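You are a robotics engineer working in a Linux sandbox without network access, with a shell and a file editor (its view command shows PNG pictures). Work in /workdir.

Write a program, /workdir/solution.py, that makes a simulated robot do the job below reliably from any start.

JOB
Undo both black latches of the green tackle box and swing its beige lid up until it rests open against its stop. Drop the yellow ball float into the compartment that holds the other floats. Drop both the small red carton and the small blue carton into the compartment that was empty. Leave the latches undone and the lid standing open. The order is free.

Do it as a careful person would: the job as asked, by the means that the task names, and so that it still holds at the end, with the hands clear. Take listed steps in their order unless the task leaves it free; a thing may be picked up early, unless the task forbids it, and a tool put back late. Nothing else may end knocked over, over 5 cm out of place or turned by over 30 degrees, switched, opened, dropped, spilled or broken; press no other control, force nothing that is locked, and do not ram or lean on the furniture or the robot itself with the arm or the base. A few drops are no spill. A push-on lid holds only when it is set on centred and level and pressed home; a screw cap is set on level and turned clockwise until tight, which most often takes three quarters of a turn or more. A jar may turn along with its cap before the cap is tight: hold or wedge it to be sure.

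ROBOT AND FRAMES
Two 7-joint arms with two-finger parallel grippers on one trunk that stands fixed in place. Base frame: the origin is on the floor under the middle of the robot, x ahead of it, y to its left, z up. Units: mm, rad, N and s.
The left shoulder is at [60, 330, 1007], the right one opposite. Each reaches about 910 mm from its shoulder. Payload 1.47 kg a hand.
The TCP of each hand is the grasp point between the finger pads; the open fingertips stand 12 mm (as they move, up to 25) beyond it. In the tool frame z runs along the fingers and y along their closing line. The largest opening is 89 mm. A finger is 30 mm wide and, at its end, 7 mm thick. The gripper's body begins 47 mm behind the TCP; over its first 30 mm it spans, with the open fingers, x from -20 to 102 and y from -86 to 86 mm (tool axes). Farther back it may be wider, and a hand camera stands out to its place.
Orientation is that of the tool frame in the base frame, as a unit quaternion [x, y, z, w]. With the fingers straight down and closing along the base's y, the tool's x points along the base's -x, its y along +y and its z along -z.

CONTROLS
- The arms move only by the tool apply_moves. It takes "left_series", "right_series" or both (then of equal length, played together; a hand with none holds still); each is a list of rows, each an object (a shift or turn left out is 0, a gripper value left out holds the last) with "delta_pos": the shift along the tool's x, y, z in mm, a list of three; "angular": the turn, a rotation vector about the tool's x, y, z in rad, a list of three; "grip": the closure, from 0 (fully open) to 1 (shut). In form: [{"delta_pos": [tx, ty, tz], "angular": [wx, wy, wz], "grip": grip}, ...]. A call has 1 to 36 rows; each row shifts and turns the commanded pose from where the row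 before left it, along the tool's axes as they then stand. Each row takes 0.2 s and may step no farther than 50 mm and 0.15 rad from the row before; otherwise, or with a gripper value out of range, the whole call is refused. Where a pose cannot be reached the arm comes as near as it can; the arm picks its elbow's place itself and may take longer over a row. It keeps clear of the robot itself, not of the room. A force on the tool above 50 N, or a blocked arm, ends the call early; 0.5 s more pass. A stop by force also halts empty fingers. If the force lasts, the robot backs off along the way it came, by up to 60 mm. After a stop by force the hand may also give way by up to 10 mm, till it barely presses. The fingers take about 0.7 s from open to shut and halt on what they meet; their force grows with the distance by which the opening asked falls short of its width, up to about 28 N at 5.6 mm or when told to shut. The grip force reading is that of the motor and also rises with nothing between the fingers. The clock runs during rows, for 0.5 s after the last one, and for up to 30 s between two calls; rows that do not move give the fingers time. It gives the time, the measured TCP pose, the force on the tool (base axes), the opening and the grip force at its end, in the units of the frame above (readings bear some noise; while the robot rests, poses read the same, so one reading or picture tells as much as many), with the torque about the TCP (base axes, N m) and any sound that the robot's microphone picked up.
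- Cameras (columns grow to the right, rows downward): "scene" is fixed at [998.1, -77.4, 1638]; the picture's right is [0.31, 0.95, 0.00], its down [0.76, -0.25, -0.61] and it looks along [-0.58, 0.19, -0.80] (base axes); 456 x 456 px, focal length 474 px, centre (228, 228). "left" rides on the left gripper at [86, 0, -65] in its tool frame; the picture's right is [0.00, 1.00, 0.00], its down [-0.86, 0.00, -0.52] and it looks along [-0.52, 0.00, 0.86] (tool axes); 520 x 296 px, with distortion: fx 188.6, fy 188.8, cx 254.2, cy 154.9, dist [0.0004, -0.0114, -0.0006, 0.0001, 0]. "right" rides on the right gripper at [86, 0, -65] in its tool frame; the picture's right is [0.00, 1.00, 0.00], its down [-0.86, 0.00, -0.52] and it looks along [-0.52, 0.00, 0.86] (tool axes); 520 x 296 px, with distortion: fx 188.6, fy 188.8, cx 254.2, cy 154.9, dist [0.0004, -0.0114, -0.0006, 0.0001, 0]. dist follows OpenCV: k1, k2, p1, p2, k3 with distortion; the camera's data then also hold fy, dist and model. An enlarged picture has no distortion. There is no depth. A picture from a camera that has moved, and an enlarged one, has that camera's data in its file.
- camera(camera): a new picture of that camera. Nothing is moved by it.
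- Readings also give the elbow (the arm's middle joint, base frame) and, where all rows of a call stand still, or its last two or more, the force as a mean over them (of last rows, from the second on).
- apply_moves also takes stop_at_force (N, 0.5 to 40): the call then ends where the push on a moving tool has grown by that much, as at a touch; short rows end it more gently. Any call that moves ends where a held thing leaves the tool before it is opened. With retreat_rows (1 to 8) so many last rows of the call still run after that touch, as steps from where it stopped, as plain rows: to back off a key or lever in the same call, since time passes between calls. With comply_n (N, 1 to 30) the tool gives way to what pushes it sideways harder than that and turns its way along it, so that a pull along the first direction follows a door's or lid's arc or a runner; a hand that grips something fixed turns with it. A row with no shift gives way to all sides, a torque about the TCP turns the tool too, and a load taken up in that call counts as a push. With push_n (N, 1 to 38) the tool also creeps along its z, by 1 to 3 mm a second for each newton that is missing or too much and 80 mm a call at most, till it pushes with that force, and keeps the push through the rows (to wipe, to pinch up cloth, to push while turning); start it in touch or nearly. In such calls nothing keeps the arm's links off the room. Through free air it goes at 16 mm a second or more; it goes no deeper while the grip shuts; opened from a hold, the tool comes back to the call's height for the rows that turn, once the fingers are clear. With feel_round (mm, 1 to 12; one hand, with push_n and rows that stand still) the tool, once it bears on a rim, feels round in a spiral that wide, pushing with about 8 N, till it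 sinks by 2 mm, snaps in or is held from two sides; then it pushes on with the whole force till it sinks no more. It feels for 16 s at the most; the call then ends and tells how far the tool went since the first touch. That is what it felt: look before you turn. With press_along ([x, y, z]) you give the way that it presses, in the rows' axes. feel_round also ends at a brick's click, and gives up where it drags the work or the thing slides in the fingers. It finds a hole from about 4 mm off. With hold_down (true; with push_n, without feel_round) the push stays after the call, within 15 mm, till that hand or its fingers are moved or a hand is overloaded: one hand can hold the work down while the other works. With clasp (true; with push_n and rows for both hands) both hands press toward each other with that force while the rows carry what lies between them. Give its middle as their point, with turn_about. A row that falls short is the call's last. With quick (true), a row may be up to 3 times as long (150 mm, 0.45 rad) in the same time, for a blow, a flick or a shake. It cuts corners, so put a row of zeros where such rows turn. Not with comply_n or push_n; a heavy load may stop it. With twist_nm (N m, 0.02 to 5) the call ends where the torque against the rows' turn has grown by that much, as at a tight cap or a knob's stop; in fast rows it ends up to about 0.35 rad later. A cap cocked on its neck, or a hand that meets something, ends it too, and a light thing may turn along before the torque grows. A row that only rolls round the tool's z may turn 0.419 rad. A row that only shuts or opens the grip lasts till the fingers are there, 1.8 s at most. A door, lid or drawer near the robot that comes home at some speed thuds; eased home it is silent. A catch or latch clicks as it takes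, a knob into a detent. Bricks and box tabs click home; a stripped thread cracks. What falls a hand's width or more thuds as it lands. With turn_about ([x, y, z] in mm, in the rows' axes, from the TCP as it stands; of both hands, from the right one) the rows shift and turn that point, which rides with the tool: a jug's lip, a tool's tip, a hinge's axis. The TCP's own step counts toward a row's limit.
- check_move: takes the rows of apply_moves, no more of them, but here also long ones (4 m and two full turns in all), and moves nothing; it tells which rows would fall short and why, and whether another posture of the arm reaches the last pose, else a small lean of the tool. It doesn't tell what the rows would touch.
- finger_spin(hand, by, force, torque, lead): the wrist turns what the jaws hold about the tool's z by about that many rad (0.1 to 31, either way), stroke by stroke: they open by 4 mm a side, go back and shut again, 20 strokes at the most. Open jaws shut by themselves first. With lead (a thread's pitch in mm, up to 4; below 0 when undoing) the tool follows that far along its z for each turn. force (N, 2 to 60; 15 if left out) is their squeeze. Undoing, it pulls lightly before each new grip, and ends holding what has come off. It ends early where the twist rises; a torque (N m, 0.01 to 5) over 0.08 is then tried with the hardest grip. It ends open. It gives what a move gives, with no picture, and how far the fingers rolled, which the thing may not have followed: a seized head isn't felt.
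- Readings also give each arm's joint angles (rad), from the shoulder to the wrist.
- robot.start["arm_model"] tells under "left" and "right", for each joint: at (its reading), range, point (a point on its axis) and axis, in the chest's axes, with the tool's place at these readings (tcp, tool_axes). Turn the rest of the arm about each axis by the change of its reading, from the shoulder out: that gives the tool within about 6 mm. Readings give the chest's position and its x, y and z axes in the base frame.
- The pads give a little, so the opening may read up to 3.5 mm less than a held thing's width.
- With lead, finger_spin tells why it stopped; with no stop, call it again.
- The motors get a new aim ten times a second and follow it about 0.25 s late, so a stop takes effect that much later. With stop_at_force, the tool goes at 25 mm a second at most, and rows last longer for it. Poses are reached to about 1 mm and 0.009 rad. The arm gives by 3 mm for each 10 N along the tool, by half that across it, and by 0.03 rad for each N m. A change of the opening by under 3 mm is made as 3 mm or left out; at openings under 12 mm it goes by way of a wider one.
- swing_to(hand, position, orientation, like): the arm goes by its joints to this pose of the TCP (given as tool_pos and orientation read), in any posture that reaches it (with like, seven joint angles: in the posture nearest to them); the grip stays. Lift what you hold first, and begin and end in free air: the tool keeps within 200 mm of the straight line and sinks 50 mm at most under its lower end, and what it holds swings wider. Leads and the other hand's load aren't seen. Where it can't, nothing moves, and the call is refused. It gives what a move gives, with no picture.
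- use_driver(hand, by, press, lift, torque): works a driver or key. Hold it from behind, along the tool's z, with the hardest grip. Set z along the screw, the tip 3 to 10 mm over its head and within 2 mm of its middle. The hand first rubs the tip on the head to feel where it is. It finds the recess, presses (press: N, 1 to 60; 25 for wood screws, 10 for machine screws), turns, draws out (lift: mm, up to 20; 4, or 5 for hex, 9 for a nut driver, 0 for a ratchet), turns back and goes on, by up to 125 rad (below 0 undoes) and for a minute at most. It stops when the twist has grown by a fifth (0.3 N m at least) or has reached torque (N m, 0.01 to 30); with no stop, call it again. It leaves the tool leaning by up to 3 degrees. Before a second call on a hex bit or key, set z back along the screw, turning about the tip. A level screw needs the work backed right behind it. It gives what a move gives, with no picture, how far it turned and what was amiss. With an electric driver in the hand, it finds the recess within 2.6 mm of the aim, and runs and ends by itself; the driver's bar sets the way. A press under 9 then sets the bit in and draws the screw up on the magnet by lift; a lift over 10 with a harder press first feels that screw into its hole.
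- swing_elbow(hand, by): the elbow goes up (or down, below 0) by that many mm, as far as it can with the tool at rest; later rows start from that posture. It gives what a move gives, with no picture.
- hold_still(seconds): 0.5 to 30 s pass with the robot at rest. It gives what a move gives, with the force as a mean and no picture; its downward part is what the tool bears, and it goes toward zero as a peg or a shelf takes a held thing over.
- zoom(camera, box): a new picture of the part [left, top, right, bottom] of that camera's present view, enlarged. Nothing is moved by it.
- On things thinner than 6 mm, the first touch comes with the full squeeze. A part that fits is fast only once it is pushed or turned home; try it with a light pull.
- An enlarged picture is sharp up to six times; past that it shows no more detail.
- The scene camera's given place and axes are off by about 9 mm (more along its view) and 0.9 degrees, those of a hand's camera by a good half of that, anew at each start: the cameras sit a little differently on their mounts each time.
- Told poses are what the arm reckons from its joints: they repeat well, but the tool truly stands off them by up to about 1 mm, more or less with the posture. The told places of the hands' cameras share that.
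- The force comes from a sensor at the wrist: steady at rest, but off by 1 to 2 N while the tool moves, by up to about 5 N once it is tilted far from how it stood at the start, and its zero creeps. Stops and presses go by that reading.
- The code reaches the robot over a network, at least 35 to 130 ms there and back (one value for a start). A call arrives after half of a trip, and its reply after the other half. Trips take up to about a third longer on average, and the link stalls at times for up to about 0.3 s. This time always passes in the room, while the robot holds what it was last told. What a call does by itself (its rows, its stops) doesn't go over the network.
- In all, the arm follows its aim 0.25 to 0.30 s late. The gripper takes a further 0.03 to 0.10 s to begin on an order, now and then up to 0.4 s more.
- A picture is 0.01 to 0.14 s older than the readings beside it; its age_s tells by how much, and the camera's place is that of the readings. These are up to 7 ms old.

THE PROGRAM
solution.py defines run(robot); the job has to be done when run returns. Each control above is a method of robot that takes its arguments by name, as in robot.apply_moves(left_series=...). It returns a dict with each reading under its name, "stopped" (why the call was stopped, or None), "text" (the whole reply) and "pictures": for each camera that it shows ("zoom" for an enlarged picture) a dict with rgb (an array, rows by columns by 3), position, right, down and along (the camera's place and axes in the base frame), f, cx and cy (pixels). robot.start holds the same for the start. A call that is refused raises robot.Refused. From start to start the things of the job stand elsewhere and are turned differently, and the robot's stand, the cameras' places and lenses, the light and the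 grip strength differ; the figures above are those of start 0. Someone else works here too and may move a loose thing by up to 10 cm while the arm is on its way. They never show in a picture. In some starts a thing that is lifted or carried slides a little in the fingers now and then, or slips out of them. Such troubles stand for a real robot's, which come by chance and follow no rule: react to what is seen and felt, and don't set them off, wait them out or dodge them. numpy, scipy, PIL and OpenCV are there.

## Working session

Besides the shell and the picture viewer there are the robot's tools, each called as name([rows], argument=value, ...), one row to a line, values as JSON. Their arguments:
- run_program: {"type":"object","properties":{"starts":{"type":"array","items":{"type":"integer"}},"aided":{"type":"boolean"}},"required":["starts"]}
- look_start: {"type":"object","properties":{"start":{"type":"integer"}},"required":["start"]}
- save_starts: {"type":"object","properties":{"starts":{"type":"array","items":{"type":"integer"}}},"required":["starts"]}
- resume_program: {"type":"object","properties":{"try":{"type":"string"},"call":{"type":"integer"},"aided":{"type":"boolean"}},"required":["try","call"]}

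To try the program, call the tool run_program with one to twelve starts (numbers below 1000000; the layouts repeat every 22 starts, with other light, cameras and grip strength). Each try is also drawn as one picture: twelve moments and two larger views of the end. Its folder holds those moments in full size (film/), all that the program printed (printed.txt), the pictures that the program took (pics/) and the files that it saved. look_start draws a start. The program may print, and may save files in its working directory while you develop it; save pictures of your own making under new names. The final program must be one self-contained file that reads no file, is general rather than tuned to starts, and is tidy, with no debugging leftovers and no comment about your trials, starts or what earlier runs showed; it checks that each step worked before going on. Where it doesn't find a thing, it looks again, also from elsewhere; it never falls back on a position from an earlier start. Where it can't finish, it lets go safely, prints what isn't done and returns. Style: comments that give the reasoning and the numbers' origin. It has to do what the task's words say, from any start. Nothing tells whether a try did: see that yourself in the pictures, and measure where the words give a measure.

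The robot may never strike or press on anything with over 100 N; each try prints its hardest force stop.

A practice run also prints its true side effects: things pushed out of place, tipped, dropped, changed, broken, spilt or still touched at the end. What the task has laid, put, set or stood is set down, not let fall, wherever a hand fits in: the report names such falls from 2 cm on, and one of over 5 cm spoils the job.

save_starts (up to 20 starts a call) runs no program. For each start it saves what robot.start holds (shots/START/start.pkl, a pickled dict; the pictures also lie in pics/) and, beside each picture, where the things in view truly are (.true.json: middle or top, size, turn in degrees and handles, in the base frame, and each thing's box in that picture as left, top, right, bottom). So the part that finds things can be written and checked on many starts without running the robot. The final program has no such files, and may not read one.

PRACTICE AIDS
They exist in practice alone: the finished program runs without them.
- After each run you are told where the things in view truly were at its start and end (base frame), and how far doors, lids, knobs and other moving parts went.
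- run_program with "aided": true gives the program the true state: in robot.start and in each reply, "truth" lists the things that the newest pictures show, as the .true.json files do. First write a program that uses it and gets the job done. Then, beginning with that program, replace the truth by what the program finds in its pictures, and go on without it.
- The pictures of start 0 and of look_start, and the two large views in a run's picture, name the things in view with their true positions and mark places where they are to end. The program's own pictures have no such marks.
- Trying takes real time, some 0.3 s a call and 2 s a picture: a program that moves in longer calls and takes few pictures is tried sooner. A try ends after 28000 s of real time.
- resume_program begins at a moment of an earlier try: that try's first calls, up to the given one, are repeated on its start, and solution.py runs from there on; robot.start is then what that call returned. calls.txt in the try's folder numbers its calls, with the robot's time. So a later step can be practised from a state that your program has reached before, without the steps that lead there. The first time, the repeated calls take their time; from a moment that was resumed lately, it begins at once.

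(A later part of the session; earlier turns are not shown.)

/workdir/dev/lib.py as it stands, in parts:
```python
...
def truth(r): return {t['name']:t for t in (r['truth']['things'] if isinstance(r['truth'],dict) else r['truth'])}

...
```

```bash
cd /workdir && cat dev/e3.py && cat dev/mont.py && cat lst.py && python3 lst.py | head -120; ls runs; nproc; free -g
```

```text
def view_pose(target,R,D,off=20):
    d=R@np.array([-np.sin(np.radians(off)),0,np.cos(np.radians(off))])
    return np.array(target,float)-D*d-R@np.array([86,0,-65.])
def run(robot):
    b=Bot(robot); out=[]
    T=truth(robot.start); X,Y,_=T['tackle box lid']['centre']; X+=1
    def snap(h,tag):
        r=robot.camera(camera=h); p,R=b.pose(h)
        out.append(dict(hand=h,tag=tag,pic=r['pictures'][h],p=p,R=R,w=b.last[h+'_gripper_width']))
    for h,o,s in (('left','right',1),('right','left',-1)):
        b.go(o,[380,-s*300,1120],DOWN,quiet=True)
        C=[X-10,Y,830]
        for tag,R,D in (('C',ry(-25)@DOWN,270),('A',ry(-5)@DOWN,290),('B',rz(s*-15)@rx(-s*35)@rz(s*90)@DOWN,310),('D',ry(-42)@rz(s*170)@DOWN,300)):
            b.go(h,view_pose(C,R,D),R,quiet=True); snap(h,tag)
        b.path(h,[([480,s*200,1050],rz(s*85)@DOWN),([480,s*250,1020],DOWN)],quiet=True)
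        for n in ('fishing float','carton of swivels','carton of snaps'):
            c=np.array(T[n]['centre'])
            if (c[1]>Y)!=(s>0): continue
            R=ry(-5)@DOWN
            b.go(h,view_pose(c,R,240),R,quiet=True); snap(h,n)
            r=zoomat(b,h,c,60); out.append(dict(out[-1],pic=r['pictures']['zoom'],tag=n+' zoom'))
    pickle.dump(dict(views=out,truth=T,start=robot.start),open('data.pkl','wb'))
import sys,glob
from PIL import Image,ImageDraw
def mont(files,out,cols=2,scale=1.0):
    ims=[Image.open(f).convert('RGB') for f in files]
    w=int(max(i.width for i in ims)*scale);h=int(max(i.height for i in ims)*scale)
    W=Image.new('RGB',(w*cols,h*((len(ims)+cols-1)//cols)))
    for k,(i,f) in enumerate(zip(ims,files)):
        i=i.resize((int(i.width*scale),int(i.height*scale)),Image.LANCZOS)
        ImageDraw.Draw(i).text((3,3),'/'.join(x for x in f.split('/')[-3:] if x!='pics'),fill=(0,255,0))
        W.paste(i,(k%cols*w,k//cols*h))
    W.save(out)
if __name__=='__main__':
    mont(sys.argv[4:],sys.argv[1],int(sys.argv[2]),float(sys.argv[3]))
import json,pickle,numpy as np
for s in range(22):
    th={}
    for c in('scene','left','right'):
        for t in json.load(open(f'shots/{s}/pics/000_{c}.true.json'))['things']: th.setdefault(t['name'],t)
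    d=pickle.load(open(f'shots/{s}/start.pkl','rb'))
    print(s,'chest',d['chest position'],d['chest axes'][0],'L',d['left_tool_pos'],'R',d['right_tool_pos'],'cam',d['pictures']['scene']['position'],d['pictures']['scene']['f'])
    for n,t in th.items():
        print('   ',n,t['centre'],*[t[k] for k in('handles','axis','pivot','shut_open','size','yaw','foot_top_z') if k in t])
0 chest [-0.1, -0.1, 1007.0] [1.0, -0.0002, 0.0] L [349.1, 177.3, 1213.4] R [356.2, -163.2, 1179.9] cam [ 998.1  -77.4 1638. ] 473.7
    left tackle box latch [561.0, 145.0, 823.0] [[555.0, 145.0, 833.0]] [0.0, -1.0, 0.0] [561.0, 145.0, 803.0] [0.0, 80.0]
    right tackle box latch [561.0, -45.0, 823.0] [[555.0, -45.0, 833.0]] [0.0, -1.0, 0.0] [561.0, -45.0, 803.0] [0.0, 80.0]
    tackle box lid [649.0, 50.0, 827.0] [[554.0, 50.0, 827.0]] [0.0, 1.0, 0.0] [737.0, 50.0, 822.0] [0.0, 104.0]
    fishing float [656.0, -147.0, 778.0] [32.0, 30.0, 37.0] -161.0 [760.0, 797.0]
    carton of swivels [539.0, -206.0, 770.0] [52.0, 36.0, 20.0] -145.0 [760.0, 780.0]
    carton of snaps [652.0, 330.0, 770.0] [52.0, 36.0, 20.0] 127.0 [760.0, 780.0]
1 chest [0.0, -0.1, 1007.1] [1.0, -0.0002, 0.0] L [364.3, 143.7, 1234.6] R [353.7, -168.0, 1150.3] cam [1016.6  398.3 1614.3] 500.3
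    left tackle box latch [561.0, 145.0, 823.0] [[555.0, 145.0, 833.0]] [0.0, -1.0, 0.0] [561.0, 145.0, 803.0] [0.0, 80.0]
    right tackle box latch [561.0, -45.0, 823.0] [[555.0, -45.0, 833.0]] [0.0, -1.0, 0.0] [561.0, -45.0, 803.0] [0.0, 80.0]
    tackle box lid [649.0, 50.0, 827.0] [[554.0, 50.0, 827.0]] [0.0, 1.0, 0.0] [737.0, 50.0, 822.0] [0.0, 104.0]
    fishing float [637.0, -254.0, 778.0] [32.0, 30.0, 37.0] 63.0 [760.0, 797.0]
    carton of swivels [515.0, -472.0, 770.0] [52.0, 36.0, 20.0] 158.0 [760.0, 780.0]
    carton of snaps [651.0, 314.0, 770.0] [52.0, 36.0, 20.0] 162.0 [760.0, 780.0]
2 chest [-0.1, -0.0, 1007.0] [1.0, -0.0002, 0.0] L [368.5, 130.7, 1201.2] R [360.4, -151.7, 1196.7] cam [1027.7  -25.1 1675.8] 468.6
    left tackle box latch [561.0, 145.0, 823.0] [[555.0, 145.0, 833.0]] [0.0, -1.0, 0.0] [561.0, 145.0, 803.0] [0.0, 80.0]
    right tackle box latch [561.0, -45.0, 823.0] [[555.0, -45.0, 833.0]] [0.0, -1.0, 0.0] [561.0, -45.0, 803.0] [0.0, 80.0]
    tackle box lid [649.0, 50.0, 827.0] [[554.0, 50.0, 827.0]] [0.0, 1.0, 0.0] [737.0, 50.0, 822.0] [0.0, 104.0]
    fishing float [704.0, -279.0, 778.0] [32.0, 30.0, 37.0] -114.0 [760.0, 797.0]
    carton of swivels [501.0, -407.0, 770.0] [52.0, 36.0, 20.0] 56.0 [760.0, 780.0]
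    carton of snaps [639.0, 248.0, 770.0] [52.0, 36.0, 20.0] 31.0 [760.0, 780.0]
3 chest [0.0, -0.0, 1006.8] [1.0, -0.0002, 0.0] L [345.6, 183.8, 1211.5] R [354.6, -165.6, 1226.7] cam [ 950.7  174.5 1603.5] 466.4
    left tackle box latch [561.0, 145.0, 823.0] [[555.0, 145.0, 833.0]] [0.0, -1.0, 0.0] [561.0, 145.0, 803.0] [0.0, 80.0]
    right tackle box latch [561.0, -45.0, 823.0] [[555.0, -45.0, 833.0]] [0.0, -1.0, 0.0] [561.0, -45.0, 803.0] [0.0, 80.0]
    tackle box lid [649.0, 50.0, 827.0] [[554.0, 50.0, 827.0]] [0.0, 1.0, 0.0] [737.0, 50.0, 822.0] [0.0, 104.0]
    fishing float [524.0, -117.0, 778.0] [32.0, 30.0, 37.0] 65.0 [760.0, 797.0]
    carton of swivels [518.0, -210.0, 770.0] [52.0, 36.0, 20.0] 115.0 [760.0, 780.0]
    carton of snaps [508.0, 211.0, 770.0] [52.0, 36.0, 20.0] 146.0 [760.0, 780.0]
4 chest [0.0, 0.1, 1007.0] [1.0, -0.0002, 0.0] L [365.3, 139.4, 1199.3] R [364.0, -144.1, 1195.4] cam [1017.9  227.1 1671.4] 447.6
    left tackle box latch [561.0, 195.0, 823.0] [[555.0, 195.0, 833.0]] [0.0, -1.0, 0.0] [561.0, 195.0, 803.0] [0.0, 80.0]
    right tackle box latch [561.0, 5.0, 823.0] [[555.0, 5.0, 833.0]] [0.0, -1.0, 0.0] [561.0, 5.0, 803.0] [0.0, 80.0]
    tackle box lid [649.0, 100.0, 827.0] [[554.0, 100.0, 827.0]] [0.0, 1.0, 0.0] [737.0, 100.0, 822.0] [0.0, 104.0]
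    fishing float [548.0, -362.0, 778.0] [32.0, 30.0, 37.0] -136.0 [760.0, 797.0]
    carton of swivels [579.0, -447.0, 770.0] [52.0, 36.0, 20.0] 170.0 [760.0, 780.0]
    carton of snaps [609.0, 318.0, 770.0] [52.0, 36.0, 20.0] -6.0 [760.0, 780.0]
5 chest [0.1, 0.0, 1006.9] [1.0, 0.0, 0.0] L [358.0, 159.2, 1225.2] R [373.4, -117.0, 1239.2] cam [ 563.6 -522.7 1652.6] 487.8
    left tackle box latch [561.0, 195.0, 823.0] [[555.0, 195.0, 833.0]] [0.0, -1.0, 0.0] [561.0, 195.0, 803.0] [0.0, 80.0]
    right tackle box latch [561.0, 5.0, 823.0] [[555.0, 5.0, 833.0]] [0.0, -1.0, 0.0] [561.0, 5.0, 803.0] [0.0, 80.0]
    tackle box lid [649.0, 100.0, 827.0] [[554.0, 100.0, 827.0]] [0.0, 1.0, 0.0] [737.0, 100.0, 822.0] [0.0, 104.0]
    fishing float [519.0, -265.0, 778.0] [32.0, 30.0, 37.0] -127.0 [760.0, 797.0]
    carton of swivels [683.0, -183.0, 770.0] [52.0, 36.0, 20.0] -128.0 [760.0, 780.0]
    carton of snaps [682.0, 403.0, 770.0] [52.0, 36.0, 20.0] 14.0 [760.0, 780.0]
6 chest [-0.0, 0.1, 1007.0] [1.0, -0.0002, 0.0] L [339.8, 195.5, 1165.9] R [366.2, -137.4, 1155.4] cam [1104.2 -445.7 1395.6] 500.0
    left tackle box latch [561.0, 145.0, 823.0] [[555.0, 145.0, 833.0]] [0.0, -1.0, 0.0] [561.0, 145.0, 803.0] [0.0, 80.0]
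    right tackle box latch [561.0, -45.0, 823.0] [[555.0, -45.0, 833.0]] [0.0, -1.0, 0.0] [561.0, -45.0, 803.0] [0.0, 80.0]
    tackle box lid [649.0, 50.0, 827.0] [[554.0, 50.0, 827.0]] [0.0, 1.0, 0.0] [737.0, 50.0, 822.0] [0.0, 104.0]
    fishing float [653.0, -150.0, 778.0] [32.0, 30.0, 37.0] -31.0 [760.0, 797.0]
    carton of swivels [516.0, -303.0, 770.0] [52.0, 36.0, 20.0] -146.0 [760.0, 780.0]
    carton of snaps [690.0, 333.0, 770.0] [52.0, 36.0, 20.0] -112.0 [760.0, 780.0]
7 chest [0.0, 0.0, 1007.3] [1.0, -0.0002, 0.0] L [350.0, 175.6, 1167.6] R [359.6, -154.3, 1162.0] cam [1087.2 -622.7 1469. ] 463.6
    left tackle box latch [561.0, 145.0, 823.0] [[555.0, 145.0, 833.0]] [0.0, -1.0, 0.0] [561.0, 145.0, 803.0] [0.0, 80.0]
    right tackle box latch [561.0, -45.0, 823.0] [[555.0, -45.0, 833.0]] [0.0, -1.0, 0.0] [561.0, -45.0, 803.0] [0.0, 80.0]
    tackle box lid [649.0, 50.0, 827.0] [[554.0, 50.0, 827.0]] [0.0, 1.0, 0.0] [737.0, 50.0, 822.0] [0.0, 104.0]
    fishing float [711.0, -298.0, 778.0] [32.0, 30.0, 37.0] 127.0 [760.0, 797.0]
    carton of swivels [505.0, -473.0, 770.0] [52.0, 36.0, 20.0] -35.0 [760.0, 780.0]
    carton of snaps [718.0, 316.0, 770.0] [52.0, 36.0, 20.0] 63.0 [760.0, 780.0]
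8 chest [-0.0, -0.0, 1007.0] [1.0, -0.0002, 0.0] L [361.8, 149.3, 1206.1] R [351.7, -171.7, 1154.9] cam [1137.   -97.4 1672.4] 409.8
    left tackle box latch [561.0, 145.0, 823.0] [[555.0, 145.0, 833.0]] [0.0, -1.0, 0.0] [561.0, 145.0, 803.0] [0.0, 80.0]
    right tackle box latch [561.0, -45.0, 823.0] [[555.0, -45.0, 833.0]] [0.0, -1.0, 0.0] [561.0, -45.0, 803.0] [0.0, 80.0]
    tackle box lid [649.0, 50.0, 827.0] [[554.0, 50.0, 827.0]] [0.0, 1.0, 0.0] [737.0, 50.0, 822.0] [0.0, 104.0]
    fishing float [657.0, -166.0, 778.0] [32.0, 30.0, 37.0] -91.0 [760.0, 797.0]
    carton of swivels [615.0, -438.0, 770.0] [52.0, 36.0, 20.0] -110.0 [760.0, 780.0]
    carton of snaps [627.0, 344.0, 770.0] [52.0, 36.0, 20.0] 40.0 [760.0, 780.0]
9 chest [-0.2, -0.1, 1006.9] [1.0, -0.0002, 0.0] L [354.1, 167.1, 1235.6] R [342.5, -190.1, 1209.5] cam [ 289.   627.7 1599.3] 548.1
    left tackle box latch [511.0, 95.0, 823.0] [[505.0, 95.0, 833.0]] [0.0, -1.0, 0.0] [511.0, 95.0, 803.0] [0.0, 80.0]
    right tackle box latch [511.0, -95.0, 823.0] [[505.0, -95.0, 833.0]] [0.0, -1.0, 0.0] [511.0, -95.0, 803.0] [0.0, 80.0]
    tackle box lid [599.0, 0.0, 827.0] [[504.0, 0.0, 827.0]] [0.0, 1.0, 0.0] [687.0, 0.0, 822.0] [0.0, 104.0]
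    fishing float [479.0, -222.0, 778.0] [32.0, 30.0, 37.0] 28.0 [760.0, 797.0]
    carton of swivels [653.0, -244.0, 770.0] [52.0, 36.0, 20.0] 53.0 [760.0, 780.0]
    carton of snaps [634.0, 295.0, 770.0] [52.0, 36.0, 20.0] -123.0 [760.0, 780.0]
10 chest [0.1, 0.0, 1007.0] [1.0, -0.0002, 0.0] L [355.1, 164.2, 1231.1] R [357.4, -159.0, 1213.9] cam [ 933.3 -453.6 1642.9] 452.0
    left tackle box latch [511.0, 95.0, 823.0] [[505.0, 95.0, 833.0]] [0.0, -1.0, 0.0] [511.0, 95.0, 803.0] [0.0, 80.0]
    right tackle box latch [511.0, -95.0, 823.0] [[505.0, -95.0, 833.0]] [0.0, -1.0, 0.0] [511.0, -95.0, 803.0] [0.0, 80.0]
    tackle box lid [599.0, 0.0, 827.0] [[504.0, 0.0, 827.0]] [0.0, 1.0, 0.0] [687.0, 0.0, 822.0] [0.0, 104.0]
    fishing float [557.0, -430.0, 778.0] [32.0, 30.0, 37.0] 146.0 [760.0, 797.0]
    carton of swivels [467.0, -120.0, 770.0] [52.0, 36.0, 20.0] -140.0 [760.0, 780.0]
    carton of snaps [536.0, 270.0, 770.0] [52.0, 36.0, 20.0] 129.0 [760.0, 780.0]
11 chest [-0.0, 0.1, 1007.0] [1.0, 0.0, 0.0] L [372.9, 120.5, 1197.0] R [366.4, -139.6, 1245.0] cam [ 177.6 -732.1 1443.9] 546.7
    left tackle box latch [561.0, 145.0, 823.0] [[555.0, 145.0, 833.0]] [0.0, -1.0, 0.0] [561.0, 145.0, 803.0] [0.0, 80.0]
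    right tackle box latch [561.0, -45.0, 823.0] [[555.0, -45.0, 833.0]] [0.0, -1.0, 0.0] [561.0, -45.0, 803.0] [0.0, 80.0]
    tackle box lid [649.0, 50.0, 827.0] [[554.0, 50.0, 827.0]] [0.0, 1.0, 0.0] [737.0, 50.0, 822.0] [0.0, 104.0]
    fishing float [583.0, -272.0, 778.0] [32.0, 30.0, 37.0] -92.0 [760.0, 797.0]
    carton of swivels [502.0, -399.0, 770.0] [52.0, 36.0, 20.0] -68.0 [760.0, 780.0]
    carton of snaps [501.0, 132.0, 770.0] [52.0, 36.0, 20.0] 129.0 [760.0, 780.0]
12 chest [-0.1, -0.1, 1006.8] [1.0, -0.0002, 0.0] L [352.9, 169.7, 1158.3] R [351.9, -171.2, 1175.4] cam [1136.1  190.7 1522.6] 467.5
    left tackle box latch [561.0, 145.0, 823.0] [[555.0, 145.0, 833.0]] [0.0, -1.0, 0.0] [561.0, 145.0, 803.0] [0.0, 80.0]
    right tackle box latch [561.0, -45.0, 823.0] [[555.0, -45.0, 833.0]] [0.0, -1.0, 0.0] [561.0, -45.0, 803.0] [0.0, 80.0]
    tackle box lid [649.0, 50.0, 827.0] [[554.0, 50.0, 827.0]] [0.0, 1.0, 0.0] [737.0, 50.0, 822.0] [0.0, 104.0]
    fishing float [519.0, -392.0, 778.0] [32.0, 30.0, 37.0] 78.0 [760.0, 797.0]
    carton of swivels [541.0, -285.0, 770.0] [52.0, 36.0, 20.0] -94.0 [760.0, 780.0]
    carton of snaps [694.0, 272.0, 770.0] [52.0, 36.0, 20.0] -129.0 [760.0, 780.0]
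13 chest [0.1, 0.1, 1006.9] [1.0, 0.0, 0.0] L [350.5, 174.6, 1240.4] R [365.6, -138.8, 1188.1] cam [ 281.5 -787.8 1515.1] 504.9
    left tackle box latch [561.0, 145.0, 823.0] [[555.0, 145.0, 833.0]] [0.0, -1.0, 0.0] [561.0, 145.0, 803.0] [0.0, 80.0]
    right tackle box latch [561.0, -45.0, 823.0] [[555.0, -45.0, 833.0]] [0.0, -1.0, 0.0] [561.0, -45.0, 803.0] [0.0, 80.0]
    tackle box lid [649.0, 50.0, 827.0] [[554.0, 50.0, 827.0]] [0.0, 1.0, 0.0] [737.0, 50.0, 822.0] [0.0, 104.0]
    fishing float [521.0, -52.0, 778.0] [32.0, 30.0, 37.0] -91.0 [760.0, 797.0]
    carton of swivels [601.0, -440.0, 770.0] [52.0, 36.0, 20.0] -136.0 [760.0, 780.0]
    carton of snaps [638.0, 326.0, 770.0] [52.0, 36.0, 20.0] -24.0 [760.0, 780.0]
14 chest [-0.1, -0.1, 1007.1] [1.0, -0.0002, 0.0] L [342.5, 189.3, 1190.8] R [361.3, -149.8, 1235.3] cam [ 993.1 -558.2 1538.5] 376.2
    left tackle box latch [561.0, 195.0, 823.0] [[555.0, 195.0, 833.0]] [0.0, -1.0, 0.0] [561.0, 195.0, 803.0] [0.0, 80.0]
    right tackle box latch [561.0, 5.0, 823.0] [[555.0, 5.0, 833.0]] [0.0, -1.0, 0.0] [561.0, 5.0, 803.0] [0.0, 80.0]
    tackle box lid [649.0, 100.0, 827.0] [[554.0, 100.0, 827.0]] [0.0, 1.0, 0.0] [737.0, 100.0, 822.0] [0.0, 104.0]
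    fishing float [504.0, -366.0, 778.0] [32.0, 30.0, 37.0] -131.0 [760.0, 797.0]
    carton of swivels [681.0, -264.0, 770.0] [52.0, 36.0, 20.0] 175.0 [760.0, 780.0]
    carton of snaps [698.0, 399.0, 770.0] [52.0, 36.0, 20.0] -124.0 [760.0, 780.0]
15 chest [0.0, 0.0, 1007.1] [1.0, 0.0, 0.0] L [349.1, 177.2, 1234.1] R [369.5, -130.2, 1144.2] cam [1140.7 -308.3 1569.5] 486.9
    left tackle box latch [561.0, 145.0, 823.0] [[555.0, 145.0, 833.0]] [0.0, -1.0, 0.0] [561.0, 145.0, 803.0] [0.0, 80.0]
    right tackle box latch [561.0, -45.0, 823.0] [[555.0, -45.0, 833.0]] [0.0, -1.0, 0.0] [561.0, -45.0, 803.0] [0.0, 80.0]
    tackle box lid [649.0, 50.0, 827.0] [[554.0, 50.0, 827.0]] [0.0, 1.0, 0.0] [737.0, 50.0, 822.0] [0.0, 104.0]
    fishing float [545.0, -140.0, 778.0] [32.0, 30.0, 37.0] -141.0 [760.0, 797.0]
    carton of swivels [512.0, -394.0, 770.0] [52.0, 36.0, 20.0] 164.0 [760.0, 780.0]
    carton of snaps [549.0, 334.0, 770.0] [52.0, 36.0, 20.0] 80.0 [760.0, 780.0]
16 chest [0.2, 0.1, 1007.1] [1.0, -0.0002, 0.0] L [382.2, 84.2, 1229.1] R [353.1, -170.8, 1244.5] cam [1125.3  153.8 1607.4] 409.1
    left tackle box latch [561.0, 95.0, 823.0] [[555.0, 95.0, 833.0]] [0.0, -1.0, 0.0] [561.0, 95.0, 803.0] [0.0, 80.0]
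    right tackle box latch [561.0, -95.0, 823.0] [[555.0, -95.0, 833.0]] [0.0, -1.0, 0.0] [561.0, -95.0, 803.0] [0.0, 80.0]
    tackle box lid [649.0, 0.0, 827.0] [[554.0, 0.0, 827.0]] [0.0, 1.0, 0.0] [737.0, 0.0, 822.0] [0.0, 104.0]
    fishing float [673.0, -476.0, 778.0] [32.0, 30.0, 37.0] 114.0 [760.0, 797.0]
    carton of swivels [561.0, -439.0, 770.0] [52.0, 36.0, 20.0] 49.0 [760.0, 780.0]
    carton of snaps [660.0, 213.0, 770.0] [52.0, 36.0, 20.0] -128.0 [760.0, 780.0]
17 chest [-0.1, -0.2, 1007.1] [1.0, 0.0, 0.0] L [334.4, 203.6, 1233.5] R [373.2, -119.0, 1145.9] cam [1041.7  431.4 1563.3] 480.7
003_start1
004_start1
005_start1
006_start1
007_start1
008_start1
009_start4
010_start4
011_start4
012_start2
013_start24
013_start25
013_start26
013_start31
013_start32
013_start33
013_start35
013_start38
013_start43
013_start44
2
               total        used        free      shared  buff/cache   available
Mem:               3           0           3           0           0           3
Swap:              0           0           0
```

View /workdir/start0/pics/000_scene.png

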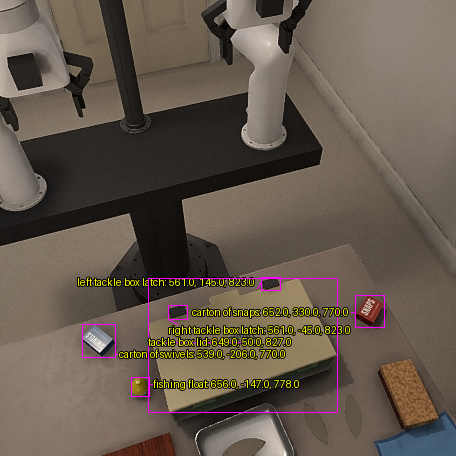

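```bash
cd /workdir && python3 lst.py | tail -36 | grep -v latch | cut -c1-170; ls runs/013_start24 runs/013_start24/pics; python3 dev/mont.py m.png 3 1.0 $(ls runs/013_start24/pics/*.png | head -18)
```

```text
    carton of snaps [660.0, 213.0, 770.0] [52.0, 36.0, 20.0] -128.0 [760.0, 780.0]
17 chest [-0.1, -0.2, 1007.1] [1.0, 0.0, 0.0] L [334.4, 203.6, 1233.5] R [373.2, -119.0, 1145.9] cam [1041.7  431.4 1563.3] 480.7
    tackle box lid [649.0, 100.0, 827.0] [[554.0, 100.0, 827.0]] [0.0, 1.0, 0.0] [737.0, 100.0, 822.0] [0.0, 104.0]
    fishing float [546.0, -150.0, 778.0] [32.0, 30.0, 37.0] -3.0 [760.0, 797.0]
    carton of swivels [557.0, -438.0, 770.0] [52.0, 36.0, 20.0] 99.0 [760.0, 780.0]
    carton of snaps [718.0, 297.0, 770.0] [52.0, 36.0, 20.0] 14.0 [760.0, 780.0]
18 chest [0.1, -0.1, 1007.0] [1.0, -0.0002, 0.0] L [365.7, 142.1, 1191.1] R [354.9, -165.7, 1159.2] cam [1145.2  358.1 1464.1] 490.7
    tackle box lid [649.0, 0.0, 827.0] [[554.0, 0.0, 827.0]] [0.0, 1.0, 0.0] [737.0, 0.0, 822.0] [0.0, 104.0]
    fishing float [552.0, -299.0, 778.0] [32.0, 30.0, 37.0] 35.0 [760.0, 797.0]
    carton of swivels [539.0, -431.0, 770.0] [52.0, 36.0, 20.0] 105.0 [760.0, 780.0]
    carton of snaps [718.0, 275.0, 770.0] [52.0, 36.0, 20.0] 87.0 [760.0, 780.0]
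19 chest [0.0, -0.1, 1007.0] [1.0, -0.0002, 0.0] L [326.9, 215.4, 1198.4] R [372.1, -122.0, 1199.4] cam [ 992.7 -527.8 1571.9] 395.7
    tackle box lid [649.0, 100.0, 827.0] [[554.0, 100.0, 827.0]] [0.0, 1.0, 0.0] [737.0, 100.0, 822.0] [0.0, 104.0]
    fishing float [552.0, -109.0, 778.0] [32.0, 30.0, 37.0] -103.0 [760.0, 797.0]
    carton of swivels [691.0, -358.0, 770.0] [52.0, 36.0, 20.0] 33.0 [760.0, 780.0]
    carton of snaps [691.0, 380.0, 770.0] [52.0, 36.0, 20.0] 103.0 [760.0, 780.0]
20 chest [0.0, 0.1, 1007.2] [1.0, -0.0002, 0.0] L [363.9, 145.0, 1219.6] R [356.9, -161.3, 1209.6] cam [1124.1 -104.4 1539.8] 482.8
    tackle box lid [649.0, 0.0, 827.0] [[554.0, 0.0, 827.0]] [0.0, 1.0, 0.0] [737.0, 0.0, 822.0] [0.0, 104.0]
    fishing float [512.0, -324.0, 778.0] [32.0, 30.0, 37.0] 111.0 [760.0, 797.0]
    carton of swivels [571.0, -354.0, 770.0] [52.0, 36.0, 20.0] 1.0 [760.0, 780.0]
    carton of snaps [619.0, 222.0, 770.0] [52.0, 36.0, 20.0] 66.0 [760.0, 780.0]
21 chest [0.0, 0.1, 1006.9] [1.0, 0.0, 0.0] L [374.1, 115.3, 1231.9] R [372.5, -120.5, 1182.9] cam [1026.7 -256.9 1595.5] 482.9
    tackle box lid [649.0, 50.0, 827.0] [[554.0, 50.0, 827.0]] [0.0, 1.0, 0.0] [737.0, 50.0, 822.0] [0.0, 104.0]
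    fishing float [569.0, -290.0, 778.0] [32.0, 30.0, 37.0] 144.0 [760.0, 797.0]
    carton of swivels [596.0, -356.0, 770.0] [52.0, 36.0, 20.0] 135.0 [760.0, 780.0]
    carton of snaps [506.0, 124.0, 770.0] [52.0, 36.0, 20.0] -93.0 [760.0, 780.0]
runs/013_start24:
calls.txt
data.pkl
film
film.png
pics
printed.txt
solution.py

runs/013_start24/pics:
000_left.json
000_left.png
000_right.json
000_right.png
000_scene.json
000_scene.png
005_left.json
005_left.png
009_left.json
009_left.png
012_left.json
012_left.png
016_left.json
016_left.png
022_left.json
022_left.png
023_zoom.json
023_zoom.png
029_right.json
029_right.png
032_right.json
032_right.png
035_right.json
035_right.png
039_right.json
039_right.png
045_right.json
045_right.png
046_zoom.json
046_zoom.png
049_right.json
049_right.png
050_zoom.json
050_zoom.png
```

View /workdir/m.png

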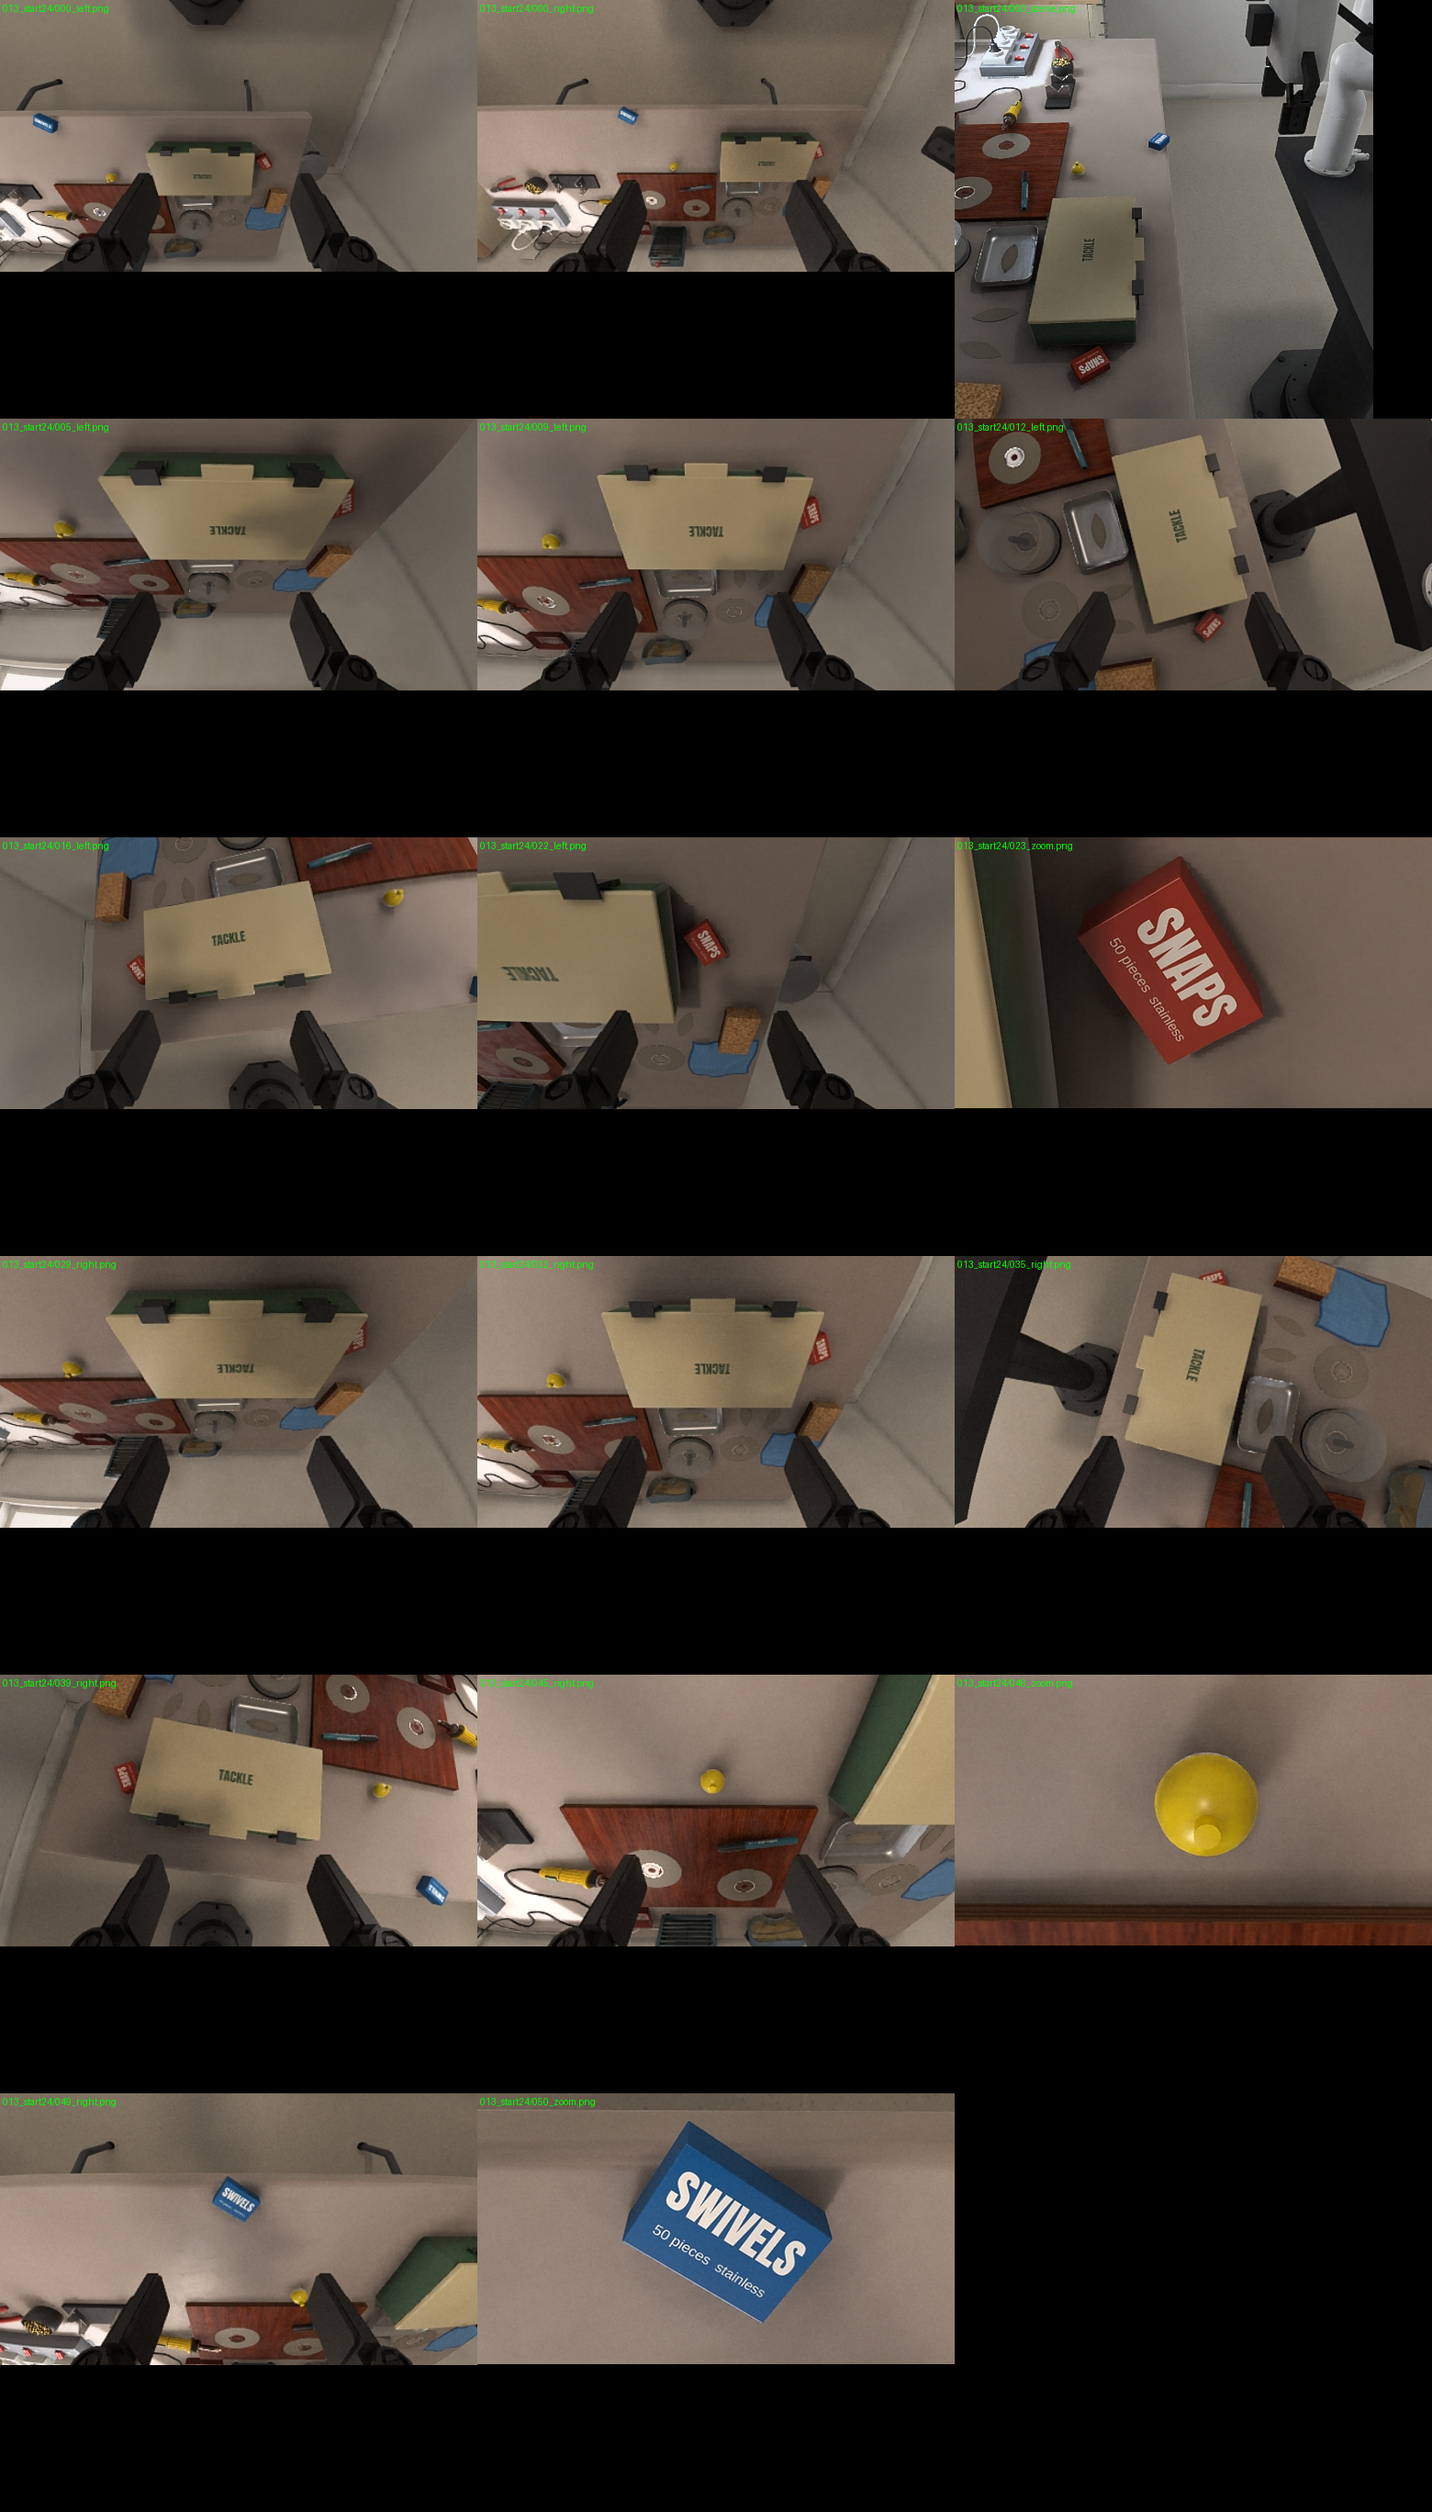

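```bash
cd /workdir && ls runs/011_start4/pics | tail -12; python3 dev/mont.py m.png 2 1.5 runs/011_start4/pics/128_left.png runs/011_start4/pics/131_left.png; python3 -c "
import pickle
d=pickle.load(open('runs/013_start24/data.pkl','rb'))
for v in d['views'][4:6]: print(v['hand'],v['tag'],v['p'],v['R'].round(3).tolist(),{k:x for k,x in v['pic'].items() if k!='rgb'})
print(d['truth'])
print(d['start'].keys())
print(d['start']['arm_model'])
print({k:x for k,x in d['start']['pictures']['scene'].items() if k!='rgb'})
t=pickle.load(open('runs/011_start4/truth.pkl','rb'))
for x in t: print(x)
"
```

```text
110_left.json
110_left.png
116_left.json
116_left.png
121_left.json
121_left.png
128_left.json
128_left.png
131_left.json
131_left.png
132_scene.json
132_scene.png
left carton of snaps [629.3 248.  929.9] [[-0.996, -0.002, 0.088], [-0.002, 1.0, -0.004], [-0.088, -0.004, -0.996]] {'position': array([538.8, 248.1, 987.9]), 'right': array([-0.0021,  1.    , -0.0026]), 'down': array([0.8069, 0.0033, 0.5907]), 'along': array([ 0.5908, -0.0009, -0.8069]), 'f': 188.6, 'cx': 254.2, 'cy': 154.9, 'fy': 188.8, 'dist': array([ 0.0004, -0.0114, -0.0006,  0.0001,  0.    ]), 'model': 'radial', 'age_s': 0.082}
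left carton of snaps zoom [629.3 248.  929.9] [[-0.996, -0.002, 0.088], [-0.002, 1.0, -0.004], [-0.088, -0.004, -0.996]] {'position': array([538.8, 248.1, 988. ]), 'right': array([-0.0023,  1.    , -0.0028]), 'down': array([0.8067, 0.0035, 0.591 ]), 'along': array([ 0.591 , -0.0009, -0.8067]), 'f': 817.6, 'cx': 260.7, 'cy': 311.5, 'age_s': 0.082}
{'left tackle box latch': {'name': 'left tackle box latch', 'centre': [561.0, 145.0, 823.0], 'handles': [[555.0, 145.0, 833.0]], 'moves': 'turns', 'axis': [0.0, -1.0, 0.0], 'pivot': [561.0, 145.0, 803.0], 'now': -0.0, 'shut_open': [0.0, 80.0]}, 'right tackle box latch': {'name': 'right tackle box latch', 'centre': [561.0, -45.0, 823.0], 'handles': [[555.0, -45.0, 833.0]], 'moves': 'turns', 'axis': [0.0, -1.0, 0.0], 'pivot': [561.0, -45.0, 803.0], 'now': -0.0, 'shut_open': [0.0, 80.0]}, 'tackle box lid': {'name': 'tackle box lid', 'centre': [649.0, 50.0, 827.0], 'handles': [[554.0, 50.0, 827.0]], 'moves': 'turns', 'axis': [0.0, 1.0, 0.0], 'pivot': [737.0, 50.0, 822.0], 'now': -0.0, 'shut_open': [0.0, 104.0]}, 'fishing float': {'name': 'fishing float', 'centre': [704.0, -279.0, 778.0], 'size': [32.0, 30.0, 37.0], 'yaw': -114.0, 'tilt': 0, 'foot_top_z': [760.0, 797.0]}, 'carton of swivels': {'name': 'carton of swivels', 'centre': [501.0, -407.0, 770.0], 'size': [52.0, 36.0, 20.0], 'yaw': 56.0, 'tilt': 0, 'foot_top_z': [760.0, 780.0]}, 'carton of snaps': {'name': 'carton of snaps', 'centre': [639.0, 248.0, 770.0], 'size': [52.0, 36.0, 20.0], 'yaw': 31.0, 'tilt': 0, 'foot_top_z': [760.0, 780.0]}}
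dict_keys(['stopped', 'text', 'time_s', 'left_tool_pos', 'left_orientation', 'left_wrist_force', 'left_moment', 'left_gripper_width', 'left_grip_force', 'left_joint angles', 'left_elbow', 'right_tool_pos', 'right_orientation', 'right_wrist_force', 'right_moment', 'right_gripper_width', 'right_grip_force', 'right_joint angles', 'right_elbow', 'chest position', 'chest axes', 'truth', 'pictures', 'arm_model'])
{'left': {'at': [1.03777, -0.35744, -0.35273, 1.81287, -0.12217, 1.66435, -2.448], 'range': [[-3.05433, 3.05433], [-2.02458, 2.05949], [-3.05433, 3.05433], [-0.05236, 3.15905], [-3.05433, 3.05433], [-1.65806, 3.10669], [-3.05433, 3.05433]], 'point': [[60.0, 330.0, 0.0], [60.0, 330.0, 0.0], [7.9, 418.3, 274.5], [47.0, 387.8, 291.7], [309.5, 181.5, 400.6], [309.5, 181.5, 400.6], [368.0, 132.9, 303.6]], 'axis': [[0.0, 0.0, -1.0], [0.8613, 0.5082, 0.0], [0.1778, -0.3013, -0.9368], [0.6438, 0.7556, -0.1209], [-0.7652, 0.6369, -0.0942], [0.6397, 0.7686, 0.0004], [-0.0008, 0.0001, 1.0]], 'slides': [False, False, False, False, False, False, False], 'tcp': [368.1, 132.8, 153.8], 'tool_axes': [[-1.0, 0.0004, -0.0008], [0.0004, 1.0, -0.0001], [0.0008, -0.0001, -1.0]]}, 'right': {'at': [1.00112, -0.24993, -0.33423, 1.50029, -0.0857, 1.8771, -2.49041], 'range': [[-3.05433, 3.05433], [-2.02458, 2.05949], [-3.05433, 3.05433], [-0.05236, 3.15905], [-3.05433, 3.05433], [-1.65806, 3.10669], [-3.05433, 3.05433]], 'point': [[60.0, -330.0, 0.0], [60.0, -330.0, 0.0], [20.9, -391.0, 283.9], [61.3, -359.8, 296.2], [306.6, -181.3, 473.0], [306.6, -181.3, 473.0], [367.1, -135.3, 376.0]], 'axis': [[0.0, 0.0, 1.0], [-0.8421, 0.5394, 0.0], [-0.1334, -0.2083, 0.9689], [-0.6241, 0.7772, 0.0811], [0.7586, 0.5777, 0.3013], [-0.6057, 0.7957, -0.0005], [0.0001, -0.0005, -1.0]], 'slides': [False, False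, False, False, False, False, False], 'tcp': [367.1, -135.4, 226.2], 'tool_axes': [[-1.0, 0.0004, -0.0001], [0.0004, 1.0, -0.0005], [0.0001, -0.0005, -1.0]]}}
{'position': array([ 550.6,  655.2, 1450.2]), 'right': array([-0.9983,  0.0578,  0.    ]), 'down': array([ 0.0379,  0.6541, -0.7554]), 'along': array([-0.0437, -0.7542, -0.6552]), 'f': 513.6, 'cx': 228.0, 'cy': 228.0, 'age_s': 0.091}
{'name': 'left tackle box latch', 'centre': [548.0, 194.0, 812.0], 'handles': [[536.0, 194.0, 811.0]], 'moves': 'turns', 'axis': [0.01, -1.0, 0.0], 'pivot': [566.0, 194.0, 803.0], 'now': 63.8, 'shut_open': [0.0, 80.0]}
{'name': 'right tackle box latch', 'centre': [548.0, 4.0, 807.0], 'handles': [[537.0, 4.0, 802.0]], 'moves': 'turns', 'axis': [0.01, -1.0, 0.0], 'pivot': [567.0, 4.0, 803.0], 'now': 80.0, 'shut_open': [0.0, 80.0]}
{'name': 'tackle box lid', 'centre': [768.0, 100.0, 907.0], 'handles': [[792.0, 100.0, 998.0]], 'moves': 'turns', 'axis': [-0.01, 1.0, 0.0], 'pivot': [743.0, 100.0, 822.0], 'now': 104.0, 'shut_open': [0.0, 104.0]}
{'name': 'fishing float', 'centre': [548.0, -362.0, 778.0], 'size': [32.0, 30.0, 37.0], 'yaw': -136.0, 'tilt': 0, 'foot_top_z': [760.0, 797.0]}
{'name': 'tackle box float compartment', 'top': [656.0, 99.0, 764.0], 'size': [94.0, 158.0], 'yaw': -90.0}
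{'name': 'carton of swivels', 'centre': [579.0, -447.0, 770.0], 'size': [52.0, 36.0, 20.0], 'yaw': 170.0, 'tilt': 0, 'foot_top_z': [760.0, 780.0]}
{'name': 'tackle box flasher compartment', 'top': [656.0, -3.0, 764.0], 'size': [94.0, 158.0], 'yaw': -90.0}
{'name': 'carton of snaps', 'centre': [609.0, 318.0, 770.0], 'size': [52.0, 36.0, 20.0], 'yaw': -6.0, 'tilt': 0, 'foot_top_z': [760.0, 780.0]}
{'name': 'fishing float', 'centre': [655.0, 104.0, 782.0], 'size': [32.0, 30.0, 37.0], 'yaw': -91.0, 'tilt': 0, 'foot_top_z': [764.0, 801.0]}
{'name': 'fishing float', 'centre': [706.0, 92.0, 782.0], 'size': [32.0, 30.0, 37.0], 'yaw': -169.0, 'tilt': 0, 'foot_top_z': [764.0, 801.0]}
{'name': 'tackle box', 'centre': [656.0, 100.0, 791.0], 'size': [310.0, 170.0, 62.0], 'yaw': -90.0, 'tilt': 0, 'foot_top_z': [760.0, 822.0]}
{'name': 'fishing float', 'centre': [606.0, 82.0, 782.0], 'size': [32.0, 30.0, 37.0], 'yaw': -28.0, 'tilt': 0, 'foot_top_z': [764.0, 801.0]}
{'name': 'medium lead sinker', 'centre': [682.0, 193.0, 772.0], 'size': [45.0, 18.0, 16.0], 'yaw': -95.0, 'tilt': 0, 'foot_top_z': [764.0, 780.0]}
{'name': 'large lead sinker', 'centre': [714.0, 197.0, 774.0], 'size': [57.0, 23.0, 20.0], 'yaw': -80.0, 'tilt': 0, 'foot_top_z': [764.0, 784.0]}
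{'name': 'medium lead sinker', 'centre': [654.0, 208.0, 772.0], 'size': [45.0, 18.0, 16.0], 'yaw': -80.0, 'tilt': 0, 'foot_top_z': [764.0, 780.0]}
{'name': 'small lead sinker', 'centre': [622.0, 200.0, 770.0], 'size': [36.0, 14.0, 12.0], 'yaw': -99.0, 'tilt': 0, 'foot_top_z': [764.0, 776.0]}
```

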